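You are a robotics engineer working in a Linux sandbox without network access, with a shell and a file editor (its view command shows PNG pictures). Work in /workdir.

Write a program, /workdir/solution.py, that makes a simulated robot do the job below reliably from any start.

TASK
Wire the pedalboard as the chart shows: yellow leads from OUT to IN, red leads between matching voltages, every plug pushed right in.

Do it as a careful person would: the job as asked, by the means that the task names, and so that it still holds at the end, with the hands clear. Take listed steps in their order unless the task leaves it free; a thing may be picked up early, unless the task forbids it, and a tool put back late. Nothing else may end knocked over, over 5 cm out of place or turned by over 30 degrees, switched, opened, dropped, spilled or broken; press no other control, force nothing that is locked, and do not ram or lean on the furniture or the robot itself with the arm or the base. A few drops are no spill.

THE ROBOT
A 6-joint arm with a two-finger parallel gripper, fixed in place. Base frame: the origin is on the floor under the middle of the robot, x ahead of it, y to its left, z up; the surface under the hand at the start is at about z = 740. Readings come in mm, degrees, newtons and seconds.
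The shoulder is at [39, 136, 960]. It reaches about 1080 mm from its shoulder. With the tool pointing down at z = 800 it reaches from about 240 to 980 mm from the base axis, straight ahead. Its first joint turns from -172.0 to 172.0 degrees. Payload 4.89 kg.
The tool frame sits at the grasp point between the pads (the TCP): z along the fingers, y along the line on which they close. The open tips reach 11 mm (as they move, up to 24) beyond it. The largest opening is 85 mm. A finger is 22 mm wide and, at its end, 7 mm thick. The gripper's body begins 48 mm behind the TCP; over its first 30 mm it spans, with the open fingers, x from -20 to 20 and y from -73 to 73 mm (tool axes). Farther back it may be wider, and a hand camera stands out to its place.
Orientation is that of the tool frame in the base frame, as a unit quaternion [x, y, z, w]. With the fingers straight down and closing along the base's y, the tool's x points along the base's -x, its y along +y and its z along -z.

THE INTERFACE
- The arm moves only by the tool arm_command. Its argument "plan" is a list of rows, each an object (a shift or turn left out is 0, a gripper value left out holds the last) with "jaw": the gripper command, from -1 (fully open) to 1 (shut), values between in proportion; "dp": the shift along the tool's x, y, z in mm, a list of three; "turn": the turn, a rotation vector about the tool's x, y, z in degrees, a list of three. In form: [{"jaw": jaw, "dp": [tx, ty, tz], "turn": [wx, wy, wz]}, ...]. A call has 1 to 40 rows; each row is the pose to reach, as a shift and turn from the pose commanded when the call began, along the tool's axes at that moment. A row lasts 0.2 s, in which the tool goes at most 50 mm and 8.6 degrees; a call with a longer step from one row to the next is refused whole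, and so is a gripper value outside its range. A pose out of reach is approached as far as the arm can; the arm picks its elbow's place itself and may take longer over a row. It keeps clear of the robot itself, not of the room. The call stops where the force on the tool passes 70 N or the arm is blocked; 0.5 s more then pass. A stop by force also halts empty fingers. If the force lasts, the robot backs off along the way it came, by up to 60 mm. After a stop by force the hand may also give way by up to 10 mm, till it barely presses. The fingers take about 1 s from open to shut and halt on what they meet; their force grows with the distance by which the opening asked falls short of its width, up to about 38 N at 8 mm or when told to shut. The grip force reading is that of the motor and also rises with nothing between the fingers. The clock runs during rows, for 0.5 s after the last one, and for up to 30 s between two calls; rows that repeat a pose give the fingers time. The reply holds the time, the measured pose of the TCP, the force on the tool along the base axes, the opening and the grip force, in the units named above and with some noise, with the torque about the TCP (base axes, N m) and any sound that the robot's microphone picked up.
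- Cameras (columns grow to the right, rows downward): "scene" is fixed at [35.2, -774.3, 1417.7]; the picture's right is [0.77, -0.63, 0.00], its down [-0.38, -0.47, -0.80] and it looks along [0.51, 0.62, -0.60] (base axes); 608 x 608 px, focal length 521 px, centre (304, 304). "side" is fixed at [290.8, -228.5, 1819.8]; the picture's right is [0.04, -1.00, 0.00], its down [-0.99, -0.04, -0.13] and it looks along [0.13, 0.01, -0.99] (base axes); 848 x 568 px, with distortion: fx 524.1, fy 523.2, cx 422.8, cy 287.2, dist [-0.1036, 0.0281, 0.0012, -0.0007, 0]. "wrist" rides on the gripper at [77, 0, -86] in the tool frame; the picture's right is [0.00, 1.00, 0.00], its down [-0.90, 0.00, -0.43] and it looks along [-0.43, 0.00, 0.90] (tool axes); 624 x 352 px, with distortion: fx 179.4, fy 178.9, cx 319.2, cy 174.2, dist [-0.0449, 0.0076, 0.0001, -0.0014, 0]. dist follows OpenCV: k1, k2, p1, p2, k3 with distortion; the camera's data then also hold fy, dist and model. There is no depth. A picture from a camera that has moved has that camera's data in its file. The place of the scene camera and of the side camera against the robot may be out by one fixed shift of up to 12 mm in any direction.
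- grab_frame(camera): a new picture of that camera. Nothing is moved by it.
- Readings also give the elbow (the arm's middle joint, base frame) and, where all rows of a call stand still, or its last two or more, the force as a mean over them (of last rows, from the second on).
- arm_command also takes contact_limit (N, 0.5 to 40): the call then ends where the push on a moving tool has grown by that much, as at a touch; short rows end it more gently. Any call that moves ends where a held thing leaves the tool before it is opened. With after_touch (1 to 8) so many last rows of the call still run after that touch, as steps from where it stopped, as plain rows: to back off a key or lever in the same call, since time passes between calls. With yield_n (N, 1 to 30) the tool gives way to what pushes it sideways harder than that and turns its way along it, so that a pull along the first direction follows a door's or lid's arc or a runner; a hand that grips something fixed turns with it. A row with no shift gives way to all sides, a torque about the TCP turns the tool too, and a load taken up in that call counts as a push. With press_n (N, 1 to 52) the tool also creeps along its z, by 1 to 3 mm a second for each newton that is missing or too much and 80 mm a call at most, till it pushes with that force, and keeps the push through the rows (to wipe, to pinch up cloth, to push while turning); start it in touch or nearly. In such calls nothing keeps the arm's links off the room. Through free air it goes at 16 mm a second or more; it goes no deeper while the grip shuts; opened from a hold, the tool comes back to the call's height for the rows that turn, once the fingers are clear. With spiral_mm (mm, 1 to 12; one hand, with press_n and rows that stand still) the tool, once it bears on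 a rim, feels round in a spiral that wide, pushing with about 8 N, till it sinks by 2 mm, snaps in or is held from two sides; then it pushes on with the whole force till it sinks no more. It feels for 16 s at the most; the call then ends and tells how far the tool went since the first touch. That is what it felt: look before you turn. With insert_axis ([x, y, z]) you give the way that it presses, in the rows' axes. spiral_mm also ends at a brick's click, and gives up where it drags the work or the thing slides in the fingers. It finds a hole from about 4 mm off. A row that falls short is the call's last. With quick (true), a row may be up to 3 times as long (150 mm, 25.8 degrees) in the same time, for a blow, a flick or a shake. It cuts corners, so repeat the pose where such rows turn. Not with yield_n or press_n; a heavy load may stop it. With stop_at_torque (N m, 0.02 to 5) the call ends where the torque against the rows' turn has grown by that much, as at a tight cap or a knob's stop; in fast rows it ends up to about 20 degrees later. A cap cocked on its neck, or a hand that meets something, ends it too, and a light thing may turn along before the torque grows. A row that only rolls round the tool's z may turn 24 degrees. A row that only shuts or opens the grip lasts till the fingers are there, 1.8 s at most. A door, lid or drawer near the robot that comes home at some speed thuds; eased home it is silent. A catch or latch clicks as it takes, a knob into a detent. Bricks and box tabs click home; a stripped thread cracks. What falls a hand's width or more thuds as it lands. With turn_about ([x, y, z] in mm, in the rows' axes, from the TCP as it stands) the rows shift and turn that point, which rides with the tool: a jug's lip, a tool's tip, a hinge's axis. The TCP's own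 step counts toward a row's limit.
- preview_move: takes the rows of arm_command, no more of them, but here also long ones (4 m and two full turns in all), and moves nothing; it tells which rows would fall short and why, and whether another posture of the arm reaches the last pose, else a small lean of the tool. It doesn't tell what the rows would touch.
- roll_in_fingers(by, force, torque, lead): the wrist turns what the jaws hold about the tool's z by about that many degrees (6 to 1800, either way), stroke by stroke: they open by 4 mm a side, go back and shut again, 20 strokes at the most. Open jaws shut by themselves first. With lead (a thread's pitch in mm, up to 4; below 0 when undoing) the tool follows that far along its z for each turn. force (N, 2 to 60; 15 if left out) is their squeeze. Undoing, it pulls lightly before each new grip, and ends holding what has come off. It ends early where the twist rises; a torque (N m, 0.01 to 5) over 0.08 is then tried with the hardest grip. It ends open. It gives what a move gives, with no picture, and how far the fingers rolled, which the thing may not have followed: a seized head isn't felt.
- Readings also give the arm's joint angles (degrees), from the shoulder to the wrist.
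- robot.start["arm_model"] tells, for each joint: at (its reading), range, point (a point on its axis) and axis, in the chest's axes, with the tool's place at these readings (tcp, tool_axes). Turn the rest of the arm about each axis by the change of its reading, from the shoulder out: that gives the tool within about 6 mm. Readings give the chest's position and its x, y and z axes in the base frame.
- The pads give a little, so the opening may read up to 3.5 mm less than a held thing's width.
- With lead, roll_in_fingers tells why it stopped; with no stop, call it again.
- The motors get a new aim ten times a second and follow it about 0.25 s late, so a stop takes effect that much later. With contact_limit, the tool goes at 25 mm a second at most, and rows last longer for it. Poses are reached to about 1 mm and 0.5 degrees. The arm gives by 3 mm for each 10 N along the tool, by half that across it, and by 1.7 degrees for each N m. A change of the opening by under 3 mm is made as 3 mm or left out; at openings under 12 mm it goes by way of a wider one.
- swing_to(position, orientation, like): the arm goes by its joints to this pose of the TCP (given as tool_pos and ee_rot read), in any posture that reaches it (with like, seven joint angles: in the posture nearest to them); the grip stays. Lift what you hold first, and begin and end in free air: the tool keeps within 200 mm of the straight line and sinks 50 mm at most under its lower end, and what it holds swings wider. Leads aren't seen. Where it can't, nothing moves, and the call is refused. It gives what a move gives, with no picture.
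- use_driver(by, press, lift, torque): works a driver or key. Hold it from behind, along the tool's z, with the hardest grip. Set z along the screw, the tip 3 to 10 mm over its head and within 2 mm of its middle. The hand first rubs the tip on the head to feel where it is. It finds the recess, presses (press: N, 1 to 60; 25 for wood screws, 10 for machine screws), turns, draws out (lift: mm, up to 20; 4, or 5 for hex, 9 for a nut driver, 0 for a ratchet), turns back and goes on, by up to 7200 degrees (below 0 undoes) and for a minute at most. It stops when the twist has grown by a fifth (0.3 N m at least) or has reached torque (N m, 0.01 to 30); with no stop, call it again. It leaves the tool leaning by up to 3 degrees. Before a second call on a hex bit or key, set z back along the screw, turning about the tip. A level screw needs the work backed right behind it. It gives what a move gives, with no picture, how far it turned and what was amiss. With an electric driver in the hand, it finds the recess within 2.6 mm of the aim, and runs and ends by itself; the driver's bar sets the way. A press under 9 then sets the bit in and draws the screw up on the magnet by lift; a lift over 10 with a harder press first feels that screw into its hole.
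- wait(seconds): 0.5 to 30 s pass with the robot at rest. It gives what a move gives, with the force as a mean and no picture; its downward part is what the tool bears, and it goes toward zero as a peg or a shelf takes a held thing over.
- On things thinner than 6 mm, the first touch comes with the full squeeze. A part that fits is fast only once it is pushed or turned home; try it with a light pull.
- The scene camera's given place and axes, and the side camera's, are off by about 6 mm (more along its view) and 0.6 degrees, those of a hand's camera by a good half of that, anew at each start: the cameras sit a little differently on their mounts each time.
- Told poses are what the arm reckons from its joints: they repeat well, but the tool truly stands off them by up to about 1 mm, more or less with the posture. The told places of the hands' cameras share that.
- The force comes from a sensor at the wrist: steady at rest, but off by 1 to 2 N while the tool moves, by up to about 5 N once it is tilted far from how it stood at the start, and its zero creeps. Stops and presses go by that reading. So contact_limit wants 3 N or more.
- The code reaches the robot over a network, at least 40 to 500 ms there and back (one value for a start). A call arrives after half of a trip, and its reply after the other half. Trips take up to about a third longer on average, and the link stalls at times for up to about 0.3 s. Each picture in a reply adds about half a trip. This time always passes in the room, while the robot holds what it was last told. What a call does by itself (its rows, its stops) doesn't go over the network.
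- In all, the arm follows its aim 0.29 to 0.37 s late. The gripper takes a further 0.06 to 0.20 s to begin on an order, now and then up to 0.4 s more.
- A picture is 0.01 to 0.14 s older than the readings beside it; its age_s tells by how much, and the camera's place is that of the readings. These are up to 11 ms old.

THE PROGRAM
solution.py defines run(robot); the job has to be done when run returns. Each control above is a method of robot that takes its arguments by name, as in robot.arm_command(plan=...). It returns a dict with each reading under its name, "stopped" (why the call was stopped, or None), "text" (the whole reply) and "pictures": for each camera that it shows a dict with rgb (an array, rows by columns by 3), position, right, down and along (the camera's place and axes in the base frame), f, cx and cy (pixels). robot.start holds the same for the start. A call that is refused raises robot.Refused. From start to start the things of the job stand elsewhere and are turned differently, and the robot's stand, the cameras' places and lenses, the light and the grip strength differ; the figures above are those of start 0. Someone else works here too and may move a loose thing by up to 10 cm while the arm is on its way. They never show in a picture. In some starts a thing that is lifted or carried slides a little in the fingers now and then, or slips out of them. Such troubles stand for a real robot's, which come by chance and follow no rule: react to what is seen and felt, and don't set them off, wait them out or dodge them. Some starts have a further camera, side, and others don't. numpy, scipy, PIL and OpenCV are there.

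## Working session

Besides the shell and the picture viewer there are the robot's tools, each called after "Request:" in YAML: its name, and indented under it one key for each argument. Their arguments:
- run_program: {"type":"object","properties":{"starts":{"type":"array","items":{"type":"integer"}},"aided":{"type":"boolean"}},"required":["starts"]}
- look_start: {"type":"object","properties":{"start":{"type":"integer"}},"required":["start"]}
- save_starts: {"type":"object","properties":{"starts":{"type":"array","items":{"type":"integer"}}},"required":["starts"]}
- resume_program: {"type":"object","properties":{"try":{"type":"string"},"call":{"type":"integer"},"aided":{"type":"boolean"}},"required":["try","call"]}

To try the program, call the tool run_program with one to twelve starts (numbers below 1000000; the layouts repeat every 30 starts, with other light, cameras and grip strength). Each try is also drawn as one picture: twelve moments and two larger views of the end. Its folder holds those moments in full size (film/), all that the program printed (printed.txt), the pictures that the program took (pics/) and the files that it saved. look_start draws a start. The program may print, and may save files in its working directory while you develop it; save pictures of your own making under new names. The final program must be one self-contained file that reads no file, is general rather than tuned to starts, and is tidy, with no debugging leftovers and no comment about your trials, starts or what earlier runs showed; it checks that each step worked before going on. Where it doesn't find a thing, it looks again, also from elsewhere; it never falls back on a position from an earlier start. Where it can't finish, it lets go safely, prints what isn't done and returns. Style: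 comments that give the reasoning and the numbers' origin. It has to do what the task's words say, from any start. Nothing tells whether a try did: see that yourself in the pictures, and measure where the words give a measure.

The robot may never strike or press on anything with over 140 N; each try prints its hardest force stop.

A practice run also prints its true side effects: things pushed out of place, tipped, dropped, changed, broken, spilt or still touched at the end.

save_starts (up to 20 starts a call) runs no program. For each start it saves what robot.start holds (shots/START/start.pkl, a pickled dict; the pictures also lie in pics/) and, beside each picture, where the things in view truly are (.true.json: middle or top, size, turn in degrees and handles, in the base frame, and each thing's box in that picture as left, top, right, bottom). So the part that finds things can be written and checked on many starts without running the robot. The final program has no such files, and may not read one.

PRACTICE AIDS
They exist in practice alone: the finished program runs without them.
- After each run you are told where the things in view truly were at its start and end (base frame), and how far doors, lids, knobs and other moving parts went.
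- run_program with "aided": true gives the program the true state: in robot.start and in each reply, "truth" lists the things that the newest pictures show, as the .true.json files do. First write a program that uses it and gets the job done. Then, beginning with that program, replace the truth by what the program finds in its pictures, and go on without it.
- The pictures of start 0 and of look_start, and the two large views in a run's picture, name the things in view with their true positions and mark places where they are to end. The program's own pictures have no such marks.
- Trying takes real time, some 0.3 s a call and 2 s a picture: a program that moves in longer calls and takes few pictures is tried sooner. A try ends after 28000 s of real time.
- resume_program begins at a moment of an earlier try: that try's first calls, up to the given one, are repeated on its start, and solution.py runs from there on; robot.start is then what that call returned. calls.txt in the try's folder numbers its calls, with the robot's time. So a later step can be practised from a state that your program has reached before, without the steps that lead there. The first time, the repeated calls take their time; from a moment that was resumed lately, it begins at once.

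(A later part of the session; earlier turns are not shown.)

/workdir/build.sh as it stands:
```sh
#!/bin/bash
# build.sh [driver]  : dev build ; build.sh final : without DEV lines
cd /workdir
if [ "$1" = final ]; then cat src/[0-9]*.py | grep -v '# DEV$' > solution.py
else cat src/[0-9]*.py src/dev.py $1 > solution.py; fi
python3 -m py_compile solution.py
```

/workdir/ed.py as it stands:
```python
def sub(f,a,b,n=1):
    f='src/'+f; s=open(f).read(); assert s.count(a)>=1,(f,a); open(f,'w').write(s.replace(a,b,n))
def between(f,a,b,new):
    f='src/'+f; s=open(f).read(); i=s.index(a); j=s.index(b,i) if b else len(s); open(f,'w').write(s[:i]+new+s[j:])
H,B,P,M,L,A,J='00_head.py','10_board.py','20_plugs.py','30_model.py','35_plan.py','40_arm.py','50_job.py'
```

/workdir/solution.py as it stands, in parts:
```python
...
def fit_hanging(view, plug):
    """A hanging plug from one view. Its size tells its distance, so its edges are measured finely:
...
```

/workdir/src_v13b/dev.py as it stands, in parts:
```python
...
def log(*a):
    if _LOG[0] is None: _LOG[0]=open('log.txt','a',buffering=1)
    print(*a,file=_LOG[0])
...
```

```bash
cd /workdir && sed -n 1760,2290p solution.py
```

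```text
            way = [start, shifted(start, 20 * away + 15 * UP), shifted(start, 70 * away + 25 * UP)]
            if np.isfinite(route_cost(room, way, 12.0, Load(self.held))):
                self.arm.move(*way[1:], step=10.0, contact_limit=TUG)
            self.wary = max(self.wary, 1)

    def carry_lead(self, goal, settle):
        """Lifts a whole lead by the plug that is held until it hangs free, then takes it to the goal."""
        room, hang = self.room, self.held.kind.hang
        self.draw_clear()
        here = self.arm.pose[0]
        beneath = room.board.origin[2] if room.board_distance(np.append(here[:2], 790.0)) < 20 else room.table
        via = [np.append(here[:2], max(here[2], beneath + hang + 45))]
        sides = np.sign(room.board.to_local([here, goal[0]])[:, 0])
        if self.held.kind is RED and sides[0] != sides[1]:
            # To the far side it goes in front of the sockets, where nothing stands high.
            via += [room.board.to_base([230 * side, -60, hang + 50]) for side in sides]
        if self.free_ends:      # it might be one of those, or lie under one's cord
            self.wary = max(self.wary, 1)
        self.travel(goal, hang=hang, via=via, settle=settle)

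    def put_down(self, name, bonus):
        """Lays the lead that is held where it is easy to take to this socket. The bonus counts for
        taking it by the same plug again."""
        way = plan_put_down(self.room, self.held, name, self.arm.pose[0], self.loose, self.scans)
        if way is None:
            raise Setback('no room to put the lead down')
        self.carry_lead(way[0], 3)
        self.move(way[1], step=15.0)
        with suppress(Setback):     # a plug that has turned in the fingers touches early
            self.ease_to(way[2])
        self.loose.append(self.held.to_base(self.arm.measured))
        self.put = self.loose[-1], bonus
        self.let_go()

    def check_hold(self):
        """Follows a plug that has slid along in the fingers, unless a cord hides it. Returns the view."""
        view, plug = self.arm.look(), self.held.to_base(self.arm.measured)
        offset = axial_offset(view, plug)
        if offset is not None:
            self.held = self.held.moved(offset * self.held.axis)
        else:
            frame = axes(plug.axis, view.position - plug.tail)
            boot = plug.tail + grid((0.65 * plug.kind.radius,), (-1.2, 0, 1.2), range(2, 8)) @ frame.T
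            if clutter([view], boot).max() < 0.5:
                raise Setback('the plug sits askew in the fingers')
        return view

    def lean_at(self, name, wish, spread=75):
        lean = plan_lean(self.room, self.held, name, wish, spread)
        if lean is None:
            raise Setback(f'no room for the hand at {name}')
        return lean.azimuth

    def over(self, name, lean, height):
        """The pose with the held plug's pin this high over a socket."""
        return upright_pose(self.held, self.room.board.socket(name) + (self.held.kind.pin + height) * UP, lean)

    def pin_offset(self, name):
        """From a socket's mouth to the tip of the held plug, by the arm's readings."""
        return self.held.to_base(self.arm.measured).tip - self.room.board.socket(name)

    def standing_in(self, view, name, kind, tilts=(0.0,)):
        """The plug that stands in this socket, right in or not, if the view shows one. One that is
        only started may lean to the side a little: tilts are the angles to try."""
        home, mouth = self.room.plug_in(name, kind), self.room.board.socket(name)
        across = unit(np.cross(UP, view.position - mouth))
        for tilt in np.radians(tilts):
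            axis = np.sin(tilt) * across - np.cos(tilt) * UP
            plug = Plug(kind, mouth - kind.barrel / 2 * axis, axis)
            offset = axial_offset(view, plug, kind.pin + 4)
            if offset is not None:
                plug = plug.moved(offset * axis)
                fitted = fit_plug([view], plug, across[None], across[None])
                if offset > -0.88 * kind.pin and np.linalg.norm(fitted.tip - plug.tip) < 3:
                    return home.moved(-offset * UP)
        return None

    def find_hole(self, name, lean):
        """Starts the pin in its socket. On the rim it doesn't sink under a second, harder push.

        Then it tries next to that, first along the hand's lean, where the pads don't centre a plug.
        It is lifted for each try, as dragging it would turn it in the fingers.
        """
        arm = self.arm
        arm.resync()
        for along, aside in PECKS:
            off = along * heading(lean) + aside * heading(lean + 90.0)
            hover, touch, push = (shifted(self.over(name, lean, height), off) for height in (HOVER, -2.5, -6.0))
            arm.tare, arm.snapped = arm.force, False
            self.move(hover, touch, step=8.0, settle=1)
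            before = arm.measured[0][2]
            self.move(push, step=8.0, settle=1)
            # What it has just sunk and how deep it is add up to 2.4 mm at most on the rim, to 3.2 in a hole.
            if before - arm.measured[0][2] - self.pin_offset(name)[2] > 2.8:
                return
            self.move(hover, step=8.0, settle=2)
            self.check_hold()
        raise Setback(f'the pin did not find {name}')

    def push_down(self, most, longest):
        """Pushes in steps of at most longest, until the plug snaps home or bears the most force."""
        arm, start = self.arm, self.arm.measured[0][2]
        for _ in range(30):
            missing = (GRIP_PUSH if arm.snapped else most) - arm.load[2]
            if missing < 3 or arm.width < BOOT or start - arm.measured[0][2] > YELLOW.pin:
                break
            # A side load jams the pin, so the hand gives way to it: the arm takes 7 N for a mm.
            step = arm.load * (1, 1, 0) / 7 - min(missing / STIFFNESS + 1, longest) * UP
            whole = arm.move(shifted(arm.pose, step), settle=2)
            if arm.snapped and not whole:       # one that had jammed goes home with a jolt
                arm.resync()
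                return
            self.check(whole)
        self.move(shifted(arm.pose, max(arm.load[2], 0.0) / STIFFNESS * UP), settle=1)

    def push_in(self, name, exit_way=(), tries=2):
        """Pushes in the held plug, whose pin is started in this socket, lets go and backs off: by the
        shifts of exit_way, or else along the fingers."""
        arm, kind = self.arm, self.held.kind
        self.push_down(GRIP_PUSH, 8.0)
        if not arm.snapped:
            with suppress(Setback):     # with its pin in the socket, it can't be askew
                self.check_hold()
            if self.pin_offset(name)[2] > -2.0:
                self.move(shifted(arm.pose, 4 * HOVER * UP))
                raise Setback(f'the plug does not enter {name}')
        felt = self.room.plug_in(name, kind).moved((self.pin_offset(name)[2] + kind.pin) * UP)
        held, self.held = self.held, None
        rot = arm.pose[1]
        right_in, plug = self.confirm(name, felt)
        if plug and not right_in and tries > 1:
            self.move((plug.middle - rot @ held.middle, rot), step=10.0, turn=5.0, settle=2)
            self.start_anew(name, held)
            self.push_in(name, exit_way, tries - 1)
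            return
        self.back_off(*(exit_way or [10 * UP - 45 * rot[:, 2]]))
        if not right_in:
            raise Setback(f'the plug is not home in {name}')

    def start_anew(self, name, held):
        """A plug that stays proud under the hardest push may have a cord under it. So it is drawn
        out, high enough for a cord to spring back, and comes in low from the side, sweeping it away."""
        arm, lean = self.arm, hand_angles(*self.arm.pose)[0]
        arm.grip(0.0)
        if not arm.shift(90 * UP, step=15.0, contact_limit=GRIP_PUSH):
            raise Setback(f'the plug is stuck in {name}')
        self.held = held
        self.check(True)
        self.started.remove(name)
        arm.resync()
        self.check_hold()
        aside = (25 if name in OUTLETS else -25) * self.room.board.v
        low = self.over(name, lean, HOVER / 2)
        for pose in (shifted(arm.pose, aside), shifted(low, aside), low):
            self.move(pose, step=15.0, contact_limit=SNAG)
        self.find_hole(name, lean)

    def plug_in(self, name, lean, exit_way=()):
        """From over a socket: puts the held plug right in and lets go."""
        self.find_hole(name, lean)
        self.push_in(name, exit_way)

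    def push_standing(self, name, kind):
        """Pushes in the plug in this socket, if a close look shows it standing proud there."""
        arm, room, skip = self.arm, self.room, (name,)
        arm.opening = work_opening(kind)
        plug = room.plug_in(name, kind).moved(0.75 * kind.pin * UP)
        grasp = plan_grasp(room, plug, name, [], [], room.board.facing + 180.0, skip)
        if not grasp:
            raise Setback(f'no room to take the plug in {name}')
        self.travel(shifted(grasp.pose, grasp.approach), skip=skip)
        standing = self.standing_in(arm.look(), name, kind, LEANS)
        if not standing or (name in room.seated and standing.face[2] < room.board.origin[2] + LOOSE):
            self.started.discard(name)
            return
        room.seated.pop(name, None)
        self.started.add(name)
        arm.snapped = False
        if standing.face[2] > room.board.origin[2] + 6:
            self.shut_on(standing, grasp._replace(pose=shifted(grasp.pose, standing.middle - plug.middle)), skip)
            self.push_in(name)
        else:       # round the barrel of so low a plug, the fingers would meet its neighbour
            right_in = self.confirm(name, standing)[0]
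            self.back_off(grasp.approach)
            if not right_in:
                raise Setback(f'the plug is not home in {name}')

    def confirm(self, name, felt):
        """Lets go of a plug that was pushed in, and presses it until it is seen to be right in.
        Where a cord hides it, the place at which the fingers last felt it has to do. A cord in front
        of it can also make it look higher than it is, so after a press the lower of the two counts.

        Returns whether it is right in, and the plug as it stands, if that is known.
        """
        arm, home = self.arm, self.room.plug_in(name, felt.kind)
        self.started.add(name)
        arm.grip(2 * home.kind.radius + 8)
        arm.resync()
        # With the pads beside the boot, the camera sees all of the barrel.
        beside_boot = (home.tail - 2 * UP - arm.pose[1] @ (PAD, 0, TIP), arm.pose[1])
        pressed = False
        for attempt in range(4):
            self.move(beside_boot, step=20.0, turn=5.0, settle=1)
            plug = self.standing_in(arm.look(), name, home.kind) or felt
            if pressed and felt.middle[2] < plug.middle[2]:
                plug = felt
            # Without a snap it has to have borne the hardest push, and to be flush.
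            most = PROUD if arm.snapped else PROUD / 2 if pressed else -np.inf
            if plug and (plug.middle - home.middle)[2] < most:
                self.started.remove(name)
                self.room.seated[name] = home.kind
                return True, plug
            if not plug or attempt == 3:
                return False, plug
            felt = self.press_home(plug)
            pressed = felt is not None

    def press_home(self, plug):
        """Shut on the boot, the fingers bear on the barrel's shoulder, and can push with any force.

        They lean just enough for the cord to pass the palm, with their lower corners on the axis,
        or farther on if the cord has tilted the plug out of their reach.
        Returns the plug as they leave it; None if they found no boot, or slid off it.
        """
        arm, opening, felt = self.arm, self.arm.opening, None
        lean, shoulder = hand_angles(*arm.pose)[0], plug.tail - plug.kind.boot * UP
        rot, corner = hand_rotation(lean, -20.0), (PAD - 1, 0, TIP)
        for farther in (0.0, 2.5, 5.0):
            self.move((shoulder + 3 * UP + farther * heading(lean) - rot @ corner, rot), step=10.0, turn=5.0, settle=2)
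            arm.tare, arm.snapped = arm.force, False
            arm.grip(0.0)
            if BOOT < arm.width < 10:       # on the boot, not on the cord or the barrel
                self.push_down(MOST_PUSH, 4.0)
            width = arm.width
            if BOOT < width < 10 or arm.snapped:
                felt = plug.moved((arm.measured[0] + rot @ corner - shoulder)[2] * UP)
            arm.grip(opening)
            if felt or width > BOOT:
                break
        return felt


# ---------------------------------------------------------------------------------------------
# The job.
# ---------------------------------------------------------------------------------------------
ROUNDS, TRIES = 3, 6
PATIENCE = 3600.0       # s; the job takes a third of this


class Job(Handler):
    def take_lead(self, kind, name, count):
        """Takes a plug of a free lead, after laying the lead nearer if it is out of easy reach."""
        for _ in range(3):
            plug, direct = self.pick(*self.find_lead(kind, name, count), name)
            partners = [other for other in self.loose if paired(plug, other)]
            if len(partners) == 1:
                self.loose.remove(partners[0])
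            if direct:
                self.put = None
                return
            self.put_down(name, 15.0)
        raise Setback(f'no {kind.colour} plug can be taken the right way round')

    def lead_along(self, way, first, name, lean):
        """Takes a lead's second plug along a way to its socket and plugs it in, or else takes it back."""
        try:
            for pose in way[1:]:        # leg by leg, as the force reading drifts with the hand's tilt
                self.move(pose, step=20.0, contact_limit=TUG)
            self.move(way[-1], settle=2)
            self.check_hold()
            self.plug_in(name, lean)
        except Setback:
            if self.held:
                self.retrace([shifted(way[0], 3 * UP), *way[1:]])
                self.free_ends[first] = self.held.to_base(self.arm.measured)
                self.let_go()
            raise

    # ----------------------------------------------------------------------------- patch leads
    def find_partner(self, view):
        """The other plug of the patch lead that is held upright. It hangs beside it, pin down."""
        held, rot = self.held.to_base(self.arm.measured), self.arm.measured[1]
        # The cord keeps it 20 to 45 mm to the side; what is farther off stands in the next pedal.
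        places = grid(np.arange(-55, 56, 2.5), np.arange(-110, 16, 2.5))
        places = places[np.abs(places[:, 0]) > 17]
        points = held.middle - 8 * unit(rot[:, 0] * (1, 1, 0)) + places[:, :1] * rot[:, 1] + places[:, 1:] * UP
        points = points[np.argsort(-blob_response([view], YELLOW, points))[:150]]
        tilts = np.radians(np.arange(-40, 41, 8))[:, None]
        middles, tried = np.broadcast_arrays(points[:, None], np.sin(tilts) * rot[:, 1] - np.cos(tilts) * UP)
        scores = plug_quality([view], YELLOW, middles, tried)
        best = np.unravel_index(np.argmax(scores), scores.shape)
        partner = fit_plug([view], Plug(YELLOW, middles[best], tried[best]), np.eye(3), rot[:, 1][None], 0.1)
        if partner.quality < 0.55:
            return None
        partner = fit_hanging(view, partner)
        return partner

    def see_partner(self, shifts):
        """The hanging plug. The same view shows the tip of the held one, whose shift is noted."""
        view = self.check_hold()
        shifts.append(tip_shift(view, self.held.to_base(self.arm.measured)))
        partner = self.find_partner(view)
        if partner is None:
            raise Setback("the lead's other plug is not in sight")
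        return partner

    def follow_tip(self, shifts):
        """The stiff cord can turn the held plug between the pads, which are 20 mm behind its face.
        A sighting of the shiny pin can be false, so it takes several to count."""
        held, shift = self.held, np.median(shifts)
        if shift > 2.0:
            pivot = held.face - 20 * held.axis
            axis = unit(held.tip + min(shift, 7.0) * axes(held.axis, CAMERA - held.tip)[:, 0] - pivot)
            self.held = Plug(YELLOW, pivot + (20 - YELLOW.barrel / 2) * axis, axis)

    def start_patch(self, pair):
        """Lets the hanging plug of a patch lead drop into its socket, then plugs in the one held.

        Set down anywhere else, the stiff cord would push it over, often in between two pedals.
        """
        arm, board = self.arm, self.room.board
        middle = (board.socket(pair[0]) + board.socket(pair[1])) / 2
        front = board.facing + 180.0
        self.carry_lead(upright_pose(self.held, middle + 145 * UP, self.lean_at(pair[0], front)), 4)
        shifts = [0.0]
        partner = self.see_partner(shifts).to_tool(arm.measured)
        side = np.sign(arm.measured[1] @ partner.middle @ board.u)
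        name, other = pair if side > 0 else pair[::-1]
        lean = self.lean_at(name, front - 10 * side)
        socket, aim = board.socket(other), board.socket(other) + 15 * UP
        for _ in range(8):
            rot = self.over(name, lean, 0.0)[1]
            above = (aim - rot @ partner.tip, rot)
            for _ in range(5):
                # It follows a hop better than a small step. Its swing takes ten rows to die away.
                self.move(shifted(above, 40 * UP), above, step=21.0, settle=10)
                partner = self.see_partner(shifts)
                error, partner = aim - partner.tip, partner.to_tool(arm.measured)
                if np.linalg.norm(error[:2]) < 1.3:
                    break
                above = shifted(above, error)
            self.move(shifted(arm.pose, (error[2] - 35) * UP), step=18.0, settle=3)
            view = arm.look()
            landed, held = self.find_partner(view), self.held
            self.follow_tip(shifts)
            hover = self.over(name, lean, HOVER)
            self.move((np.append(hover[0][:2], arm.pose[0][2]), hover[1]), hover, step=8.0, settle=10)
            if self.standing_in(self.check_hold(), other, YELLOW, LEANS):
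                self.started.add(other)
                self.plug_in(name, lean)
                return
            if landed:      # its tip was on the pedal, which tells its distance better than its size
                sight = landed.tip - view.position
                miss = view.position + sight * (socket[2] - view.position[2]) / sight[2] - socket
                aim = aim - miss * min(0.8, 4.0 / np.linalg.norm(miss))
            self.move(shifted(arm.pose, 75 * UP), step=15.0)
            self.held = held
        raise Setback(f'the hanging plug did not drop into {other}')

    def finish_patch(self, first, name):
        """For a second plug that has not stayed in its jack."""
        arm, room, board = self.arm, self.room, self.room.board
        front = board.facing + 180.0
        plug, direct = self.pick(*self.find_free_end(first, name), name, front, (name,))
        lean = self.lean_at(name, front)
        lifted = shifted(arm.pose, max(board.origin[2] + 2 * HOVER - plug.tip[2], 5.0) * UP)
        corners = plan_route(room, lifted, self.over(name, lean, HOVER), 14.0,
                             Load(self.held, room.plug_in(first, YELLOW).tail), (name,))
        if not direct or not corners:
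            raise Setback('no way from the free end to its socket')
        self.lead_along([arm.pose, lifted, *corners], first, name, lean)

    # ----------------------------------------------------------------------------- power leads
    def start_feed(self, name, second):
        """Plugs in the held end of a power lead, and on the way lays the other on the table.

        Left to hang, that end would drop between the pedals and the pack, out of the fingers' reach.
        """
        plan = plan_laying(self.room, name, second, [*self.loose, *self.free_ends.values()], self.held)
        if plan is None:
            raise Setback('no room to lay a free end')
        laid, lean, way = plan
        self.carry_lead(way[0], 4)
        self.move(*way[1:], step=20.0, settle=2)
        self.check_hold()
        self.free_ends[name] = laid
        # Coming down aslant, the camera may slip under an earlier lead. The same way leads out again.
        self.plug_in(name, lean, [30 * UP, 30 * UP + way[-3][0] - way[-2][0]])

    def finish_feed(self, first, name):
        """Plugs in the free end. If it can't be taken the right way as it lies, it is turned first."""
        arm, room, board = self.arm, self.room, self.room.board
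        anchor = room.plug_in(first, RED).tail
        for _ in range(3):
            plug, direct = self.pick(*self.find_free_end(first, name), name)
            lifted = shifted(arm.pose, 60 * UP + 15 * unit((anchor - plug.tail) * (1, 1, 0)))
            lean = direct and plan_lean(room, self.held, name, azimuth_of(board.socket(name) - anchor), 75)
            hover = lean and self.over(name, lean.azimuth, HOVER)
            corners = lean and plan_carry(room, lifted, hover, Load(self.held, anchor),
                                          name not in OUTLETS and room.tangle(*hover) > 0)
            if corners:
                self.lead_along([arm.pose, lifted, *corners], first, name, lean.azimuth)
                return
            lifted = shifted(arm.pose, 30 * UP)
            way = plan_turning(room, first, name, self.loose, self.held, lifted)
            if way is None:
                break
            for pose in [lifted, *way[:-1]]:
                self.move(pose, step=20.0, contact_limit=TUG)
            self.ease_to(way[-1])
            self.free_ends[first] = self.held.to_base(arm.measured)
            self.let_go()
        raise Setback('the free end cannot be taken the right way round')

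    # ----------------------------------------------------------------------------- the whole
    def missing(self, pairs=PATCHES + FEEDS):
        return [pair for pair in pairs if not all(name in self.room.seated for name in pair)]

    def wire(self, kind, pair):
        """Does what is left to do for one pair of sockets."""
        seated = self.room.seated
        self.arm.opening = work_opening(kind)
        if not any(name in seated or name in self.started for name in pair):
            if pair[0] in self.free_ends:       # a lead that has come out again lies in the way, so it goes first
                self.put = self.free_ends.pop(pair[0]), 100.0
            self.take_lead(kind, pair[0], len(self.missing(PATCHES if kind is YELLOW else FEEDS)))
            if kind is YELLOW:
                self.start_patch(pair)
            else:
                self.start_feed(*pair)
        for name in pair:
            if name in self.started:
                self.push_standing(name, kind)
        first, second = sorted(pair, key=lambda name: name not in seated)
        if first not in seated:
            raise Setback('the lead has come out again')
        if second not in seated:
            (self.finish_patch if kind is YELLOW else self.finish_feed)(first, second)
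        self.free_ends.pop(first, None)

    def recover(self, pair):
        """After a setback: empties the hand, lifts it clear and sees whether the board has moved."""
        if self.held and not any(name in self.room.seated for name in pair):
            self.started -= set(pair)
            with suppress(Setback):
                # By its other plug, a lead that hung badly may hang well.
                self.put_down(pair[0], -70.0)
        with suppress(Setback):
            if self.arm.opening < work_opening(RED):
                self.let_go()
            self.relocate_board()

    def heights(self, view):
        """How far above their home the plugs stand that this view shows well: {socket: mm}."""
        found = {}
        for name, kind in self.room.seated.items():
            home = self.room.plug_in(name, kind)
            sight = home.middle - view.position
            plug = np.linalg.norm(sight) < 250 and unit(sight)[2] > -0.88 and self.standing_in(view, name, kind)
            if plug:
                found[name] = (plug.middle - home.middle)[2]
        return found

    def inspect(self):
        """Looks at all plugs again, as a pull on a cord may have loosened one since it went in."""
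        room, lowest = self.room, {}
        for name in list(room.seated):
            # From the free side of its row, and slanted enough to show its height.
            toward, views = unit(room.board.v * (-1 if name in OUTLETS else 1) - 1.2 * UP), []
            for _ in range(2):
                if lowest.get(name, np.inf) > LOOSE:
                    with suppress(Setback):
                        views.append(self.look_at(room.board.socket(name) + 25 * UP, 210.0,
                                                  lambda sights: 4 * sights @ toward, views))
                        for other, height in self.heights(views[-1]).items():
                            lowest[other] = min(height, lowest.get(other, np.inf))
            if lowest.get(name, 0.0) > LOOSE:
                try:
                    self.push_standing(name, room.seated[name])
                except Setback:
                    self.let_go()
            elif name not in lowest and views and all(spot_sockets(view, room.board, [name], 2) for view in views):
                barrel = room.board.socket(name) + np.linspace(6, 22, 5)[:, None] * UP
                if clutter(views, barrel).mean() < 0.5:
                    del room.seated[name]

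    def wire_all(self):
        for _ in range(ROUNDS):
            self.room.barred.clear()
            for pair in self.missing():
                for _ in range(TRIES):
                    if self.arm.reading['time'] > PATIENCE:
                        return
                    try:
                        self.wire(YELLOW if pair in PATCHES else RED, pair)
                        break
                    except Setback as setback:
                        self.recover(pair)
            self.inspect()
            if not self.missing():
                return

    def withdraw(self):
        """Takes the empty hand up and away from the work."""
        try:
            self.travel((self.room.board.to_base([0, -120, 260]), hand_rotation(180.0, 0.0)))
        except Setback:
            self.back_off(max(self.room.board.origin[2] + 200 - self.arm.pose[0][2], 0.0) * UP)


def run(robot):
    job = Job(robot)
    try:
        job.locate_board()
    except Setback as setback:
        print(f'Nothing is wired: {setback}.')
        return
    try:
        job.wire_all()
        job.withdraw()
    except (Caught, Setback) as trouble:
        print(f'Stopped: {trouble}.')
    for first, second in job.missing():
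        print(f'Not done: the lead between {first} and {second}.')
    if not job.missing():
        print('All seven leads are plugged in.')
```

```bash
cd /workdir && grep -n "partner = fit_hanging" -B3 -A4 src/50_job.py; grep -n "except Setback as setback" -B2 -A5 src/50_job.py; grep -n "# DEV$" src/[0-9]*.py | cut -c1-170
```

```text
696-        if partner.quality < 0.55:
697-            log('NO PARTNER', show(self.room, partner))  # DEV
698-            return None
699:        partner = fit_hanging(view, partner)
700-        log('PARTNER', ((partner.tip - held.tip) @ self.room.board.rot).round(), show(self.room, partner), true_miss(self, partner))  # DEV
701-        return partner
702-
703-    def see_partner(self, shifts):
905-                        self.wire(YELLOW if pair in PATCHES else RED, pair)
906-                        break
907:                    except Setback as setback:
908-                        log('SETBACK', pair, setback)  # DEV
909-                        print(pair[0], setback)  # DEV
910-                        self.arm.look()  # DEV
911-                        self.recover(pair)
912-            self.inspect()
--
926-    try:
927-        job.locate_board()
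928:    except Setback as setback:
929-        print(f'Nothing is wired: {setback}.')
930-        return
931-    try:
932-        job.wire_all()
933-        job.withdraw()
src/40_arm.py:60:        trace(self, len(positions), options)  # DEV
src/40_arm.py:70:            log('RESYNC', (self.measured[0] - self.pose[0]).round(1))  # DEV
src/40_arm.py:99:        self.truth = reply.get('truth')  # DEV
src/40_arm.py:100:        keep(self, picture, camera)  # DEV
src/50_job.py:76:                log('FREE', reach, turn)  # DEV
src/50_job.py:130:                log('CAL', board.origin.round(1), round(board.facing, 1), correction.round(1), sightings, round(misfit, 2))  # DEV
src/50_job.py:151:        log('BOARD AT', (board.origin - room.board.origin).round(1), round(board.facing - room.board.facing, 2), agreeing, (rough.origin - board.origin)
src/50_job.py:163:        log('SCAN', kind.colour, round(u), round(v), [show(self.room, p) for p in plugs])  # DEV
src/50_job.py:181:        log('BOARD', kind.colour, round(u), round(v), [show(room, p) for p in plugs])  # DEV
src/50_job.py:265:            log('LOST', show(self.room, plug), show(self.room, fitted))  # DEV
src/50_job.py:268:        log('FIT', len(views), show(self.room, fitted))  # DEV
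src/50_job.py:334:        arm.look()  # DEV
src/50_job.py:337:        arm.look()  # DEV
src/50_job.py:340:        log('SPREAD', show(self.room, plug))  # DEV
src/50_job.py:357:        log('SLIDE', show(room, plug), [show(room, p) for p in near], ((way[-1][0] - way[0][0]) @ room.board.rot).round(1))  # DEV
src/50_job.py:364:        arm.look()  # DEV
src/50_job.py:369:        log('GRASP', round(grasp.score, 1), hand_angles(*grasp.pose).round(), np.degrees(np.arccos(plug.axis @ grasp.pose[1][:, 2])).round(), grasp.dire
src/50_job.py:397:            log('DRAW', route_cost(room, way, 12.0, Load(self.held)))  # DEV
src/50_job.py:429:        log('PUT', show(self.room, self.loose[-1]))  # DEV
src/50_job.py:436:        log('HOLD', offset, in_hand(self))  # DEV
src/50_job.py:472:                log('STANDING', name, round(np.degrees(tilt)), offset, ((fitted.tip - plug.tip) @ across).round(1), round(fitted.quality, 2), true_miss(
src/50_job.py:492:            log('PROBE', along, aside, round(before - arm.measured[0][2], 1), self.pin_offset(name).round(1), arm.load.round(1))  # DEV
src/50_job.py:514:            log('PUSH', round(start - arm.measured[0][2], 1), arm.load.round(1), arm.snapped)  # DEV
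src/50_job.py:633:            log('PRESS', arm.width, farther)  # DEV
src/50_job.py:639:                log('FELT', round(felt.face[2] - self.room.board.origin[2], 1))  # DEV
src/50_job.py:697:            log('NO PARTNER', show(self.room, partner))  # DEV
src/50_job.py:700:        log('PARTNER', ((partner.tip - held.tip) @ self.room.board.rot).round(), show(self.room, partner), true_miss(self, partner))  # DEV
src/50_job.py:716:        log('TIP', np.round(shifts, 1))  # DEV
src/50_job.py:761:                log('MISS', (miss @ board.rot).round(1))  # DEV
src/50_job.py:790:        log('LAY', show(self.room, laid))  # DEV
src/50_job.py:820:            log('TURNED', show(room, self.free_ends[first]))  # DEV
src/50_job.py:886:            log('INSPECT', name, lowest.get(name), len(views))  # DEV
src/50_job.py:908:                        log('SETBACK', pair, setback)  # DEV
src/50_job.py:909:                        print(pair[0], setback)  # DEV
src/50_job.py:910:                        self.arm.look()  # DEV
src/50_job.py:936:    job.arm.look()  # DEV
```

```bash
cd /workdir && python3 - <<'EOF'
from ed import *
between(J,"        if partner.quality < 0.55:\n            log('NO PARTNER'","\n    def see_partner","        return fit_hanging(view, partner) if partner.quality >= 0.55 else None\n")
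sub(J,"""                        log('SETBACK', pair, setback)  # DEV
                        print(pair[0], setback)  # DEV
""","""                        log('SETBACK', pair, setback)  # DEV
                        print(f'Setback with the lead between {pair[0]} and {pair[1]}: {setback}.')
""")
EOF
./build.sh final && python3 lint.py | head -18 && grep -n "def find_partner" -A16 solution.py && cp -r src src_v14 && cp solution.py solution_v14.py && md5sum solution.py
```

```text
unused top []
unused methods Kind []
unused methods Frame []
unused methods View []
unused methods Plug []
unused methods Posture []
unused methods Room []
unused methods Setback []
unused methods Caught []
unused methods Arm []
unused methods Lookout []
unused methods Handler []
unused methods Job []
unused attrs set()
undefined []
long []
['    return np.stack([(r - g) / total, (g - b) / total, 0.15 * np.log(total)], -1)', "                        print(f'Setback with the lead between {pair[0]} and {pair[1]}: {setback}.')", "        print(f'Nothing is wired: {setback}.')", "        print(f'Stopped: {trouble}.')", "        print(f'Not done: the lead between {first} and {second}.')", "        print('All seven leads are plugged in.')"]
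19 # The things. Sizes are measured in calibrated pictures of the hand camera.
2039:    def find_partner(self, view):
2040-        """The other plug of the patch lead that is held upright. It hangs beside it, pin down."""
2041-        held, rot = self.held.to_base(self.arm.measured), self.arm.measured[1]
2042-        # The cord keeps it 20 to 45 mm to the side; what is farther off stands in the next pedal.
2043-        places = grid(np.arange(-55, 56, 2.5), np.arange(-110, 16, 2.5))
2044-        places = places[np.abs(places[:, 0]) > 17]
2045-        points = held.middle - 8 * unit(rot[:, 0] * (1, 1, 0)) + places[:, :1] * rot[:, 1] + places[:, 1:] * UP
2046-        points = points[np.argsort(-blob_response([view], YELLOW, points))[:150]]
2047-        tilts = np.radians(np.arange(-40, 41, 8))[:, None]
2048-        middles, tried = np.broadcast_arrays(points[:, None], np.sin(tilts) * rot[:, 1] - np.cos(tilts) * UP)
2049-        scores = plug_quality([view], YELLOW, middles, tried)
2050-        best = np.unravel_index(np.argmax(scores), scores.shape)
2051-        partner = fit_plug([view], Plug(YELLOW, middles[best], tried[best]), np.eye(3), rot[:, 1][None], 0.1)
2052-        return fit_hanging(view, partner) if partner.quality >= 0.55 else None
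2053-
2054-    def see_partner(self, shifts):
2055-        """The hanging plug. The same view shows the tip of the held one, whose shift is noted."""
05b5056e58d7949b659f20be86c9924d  solution.py
```

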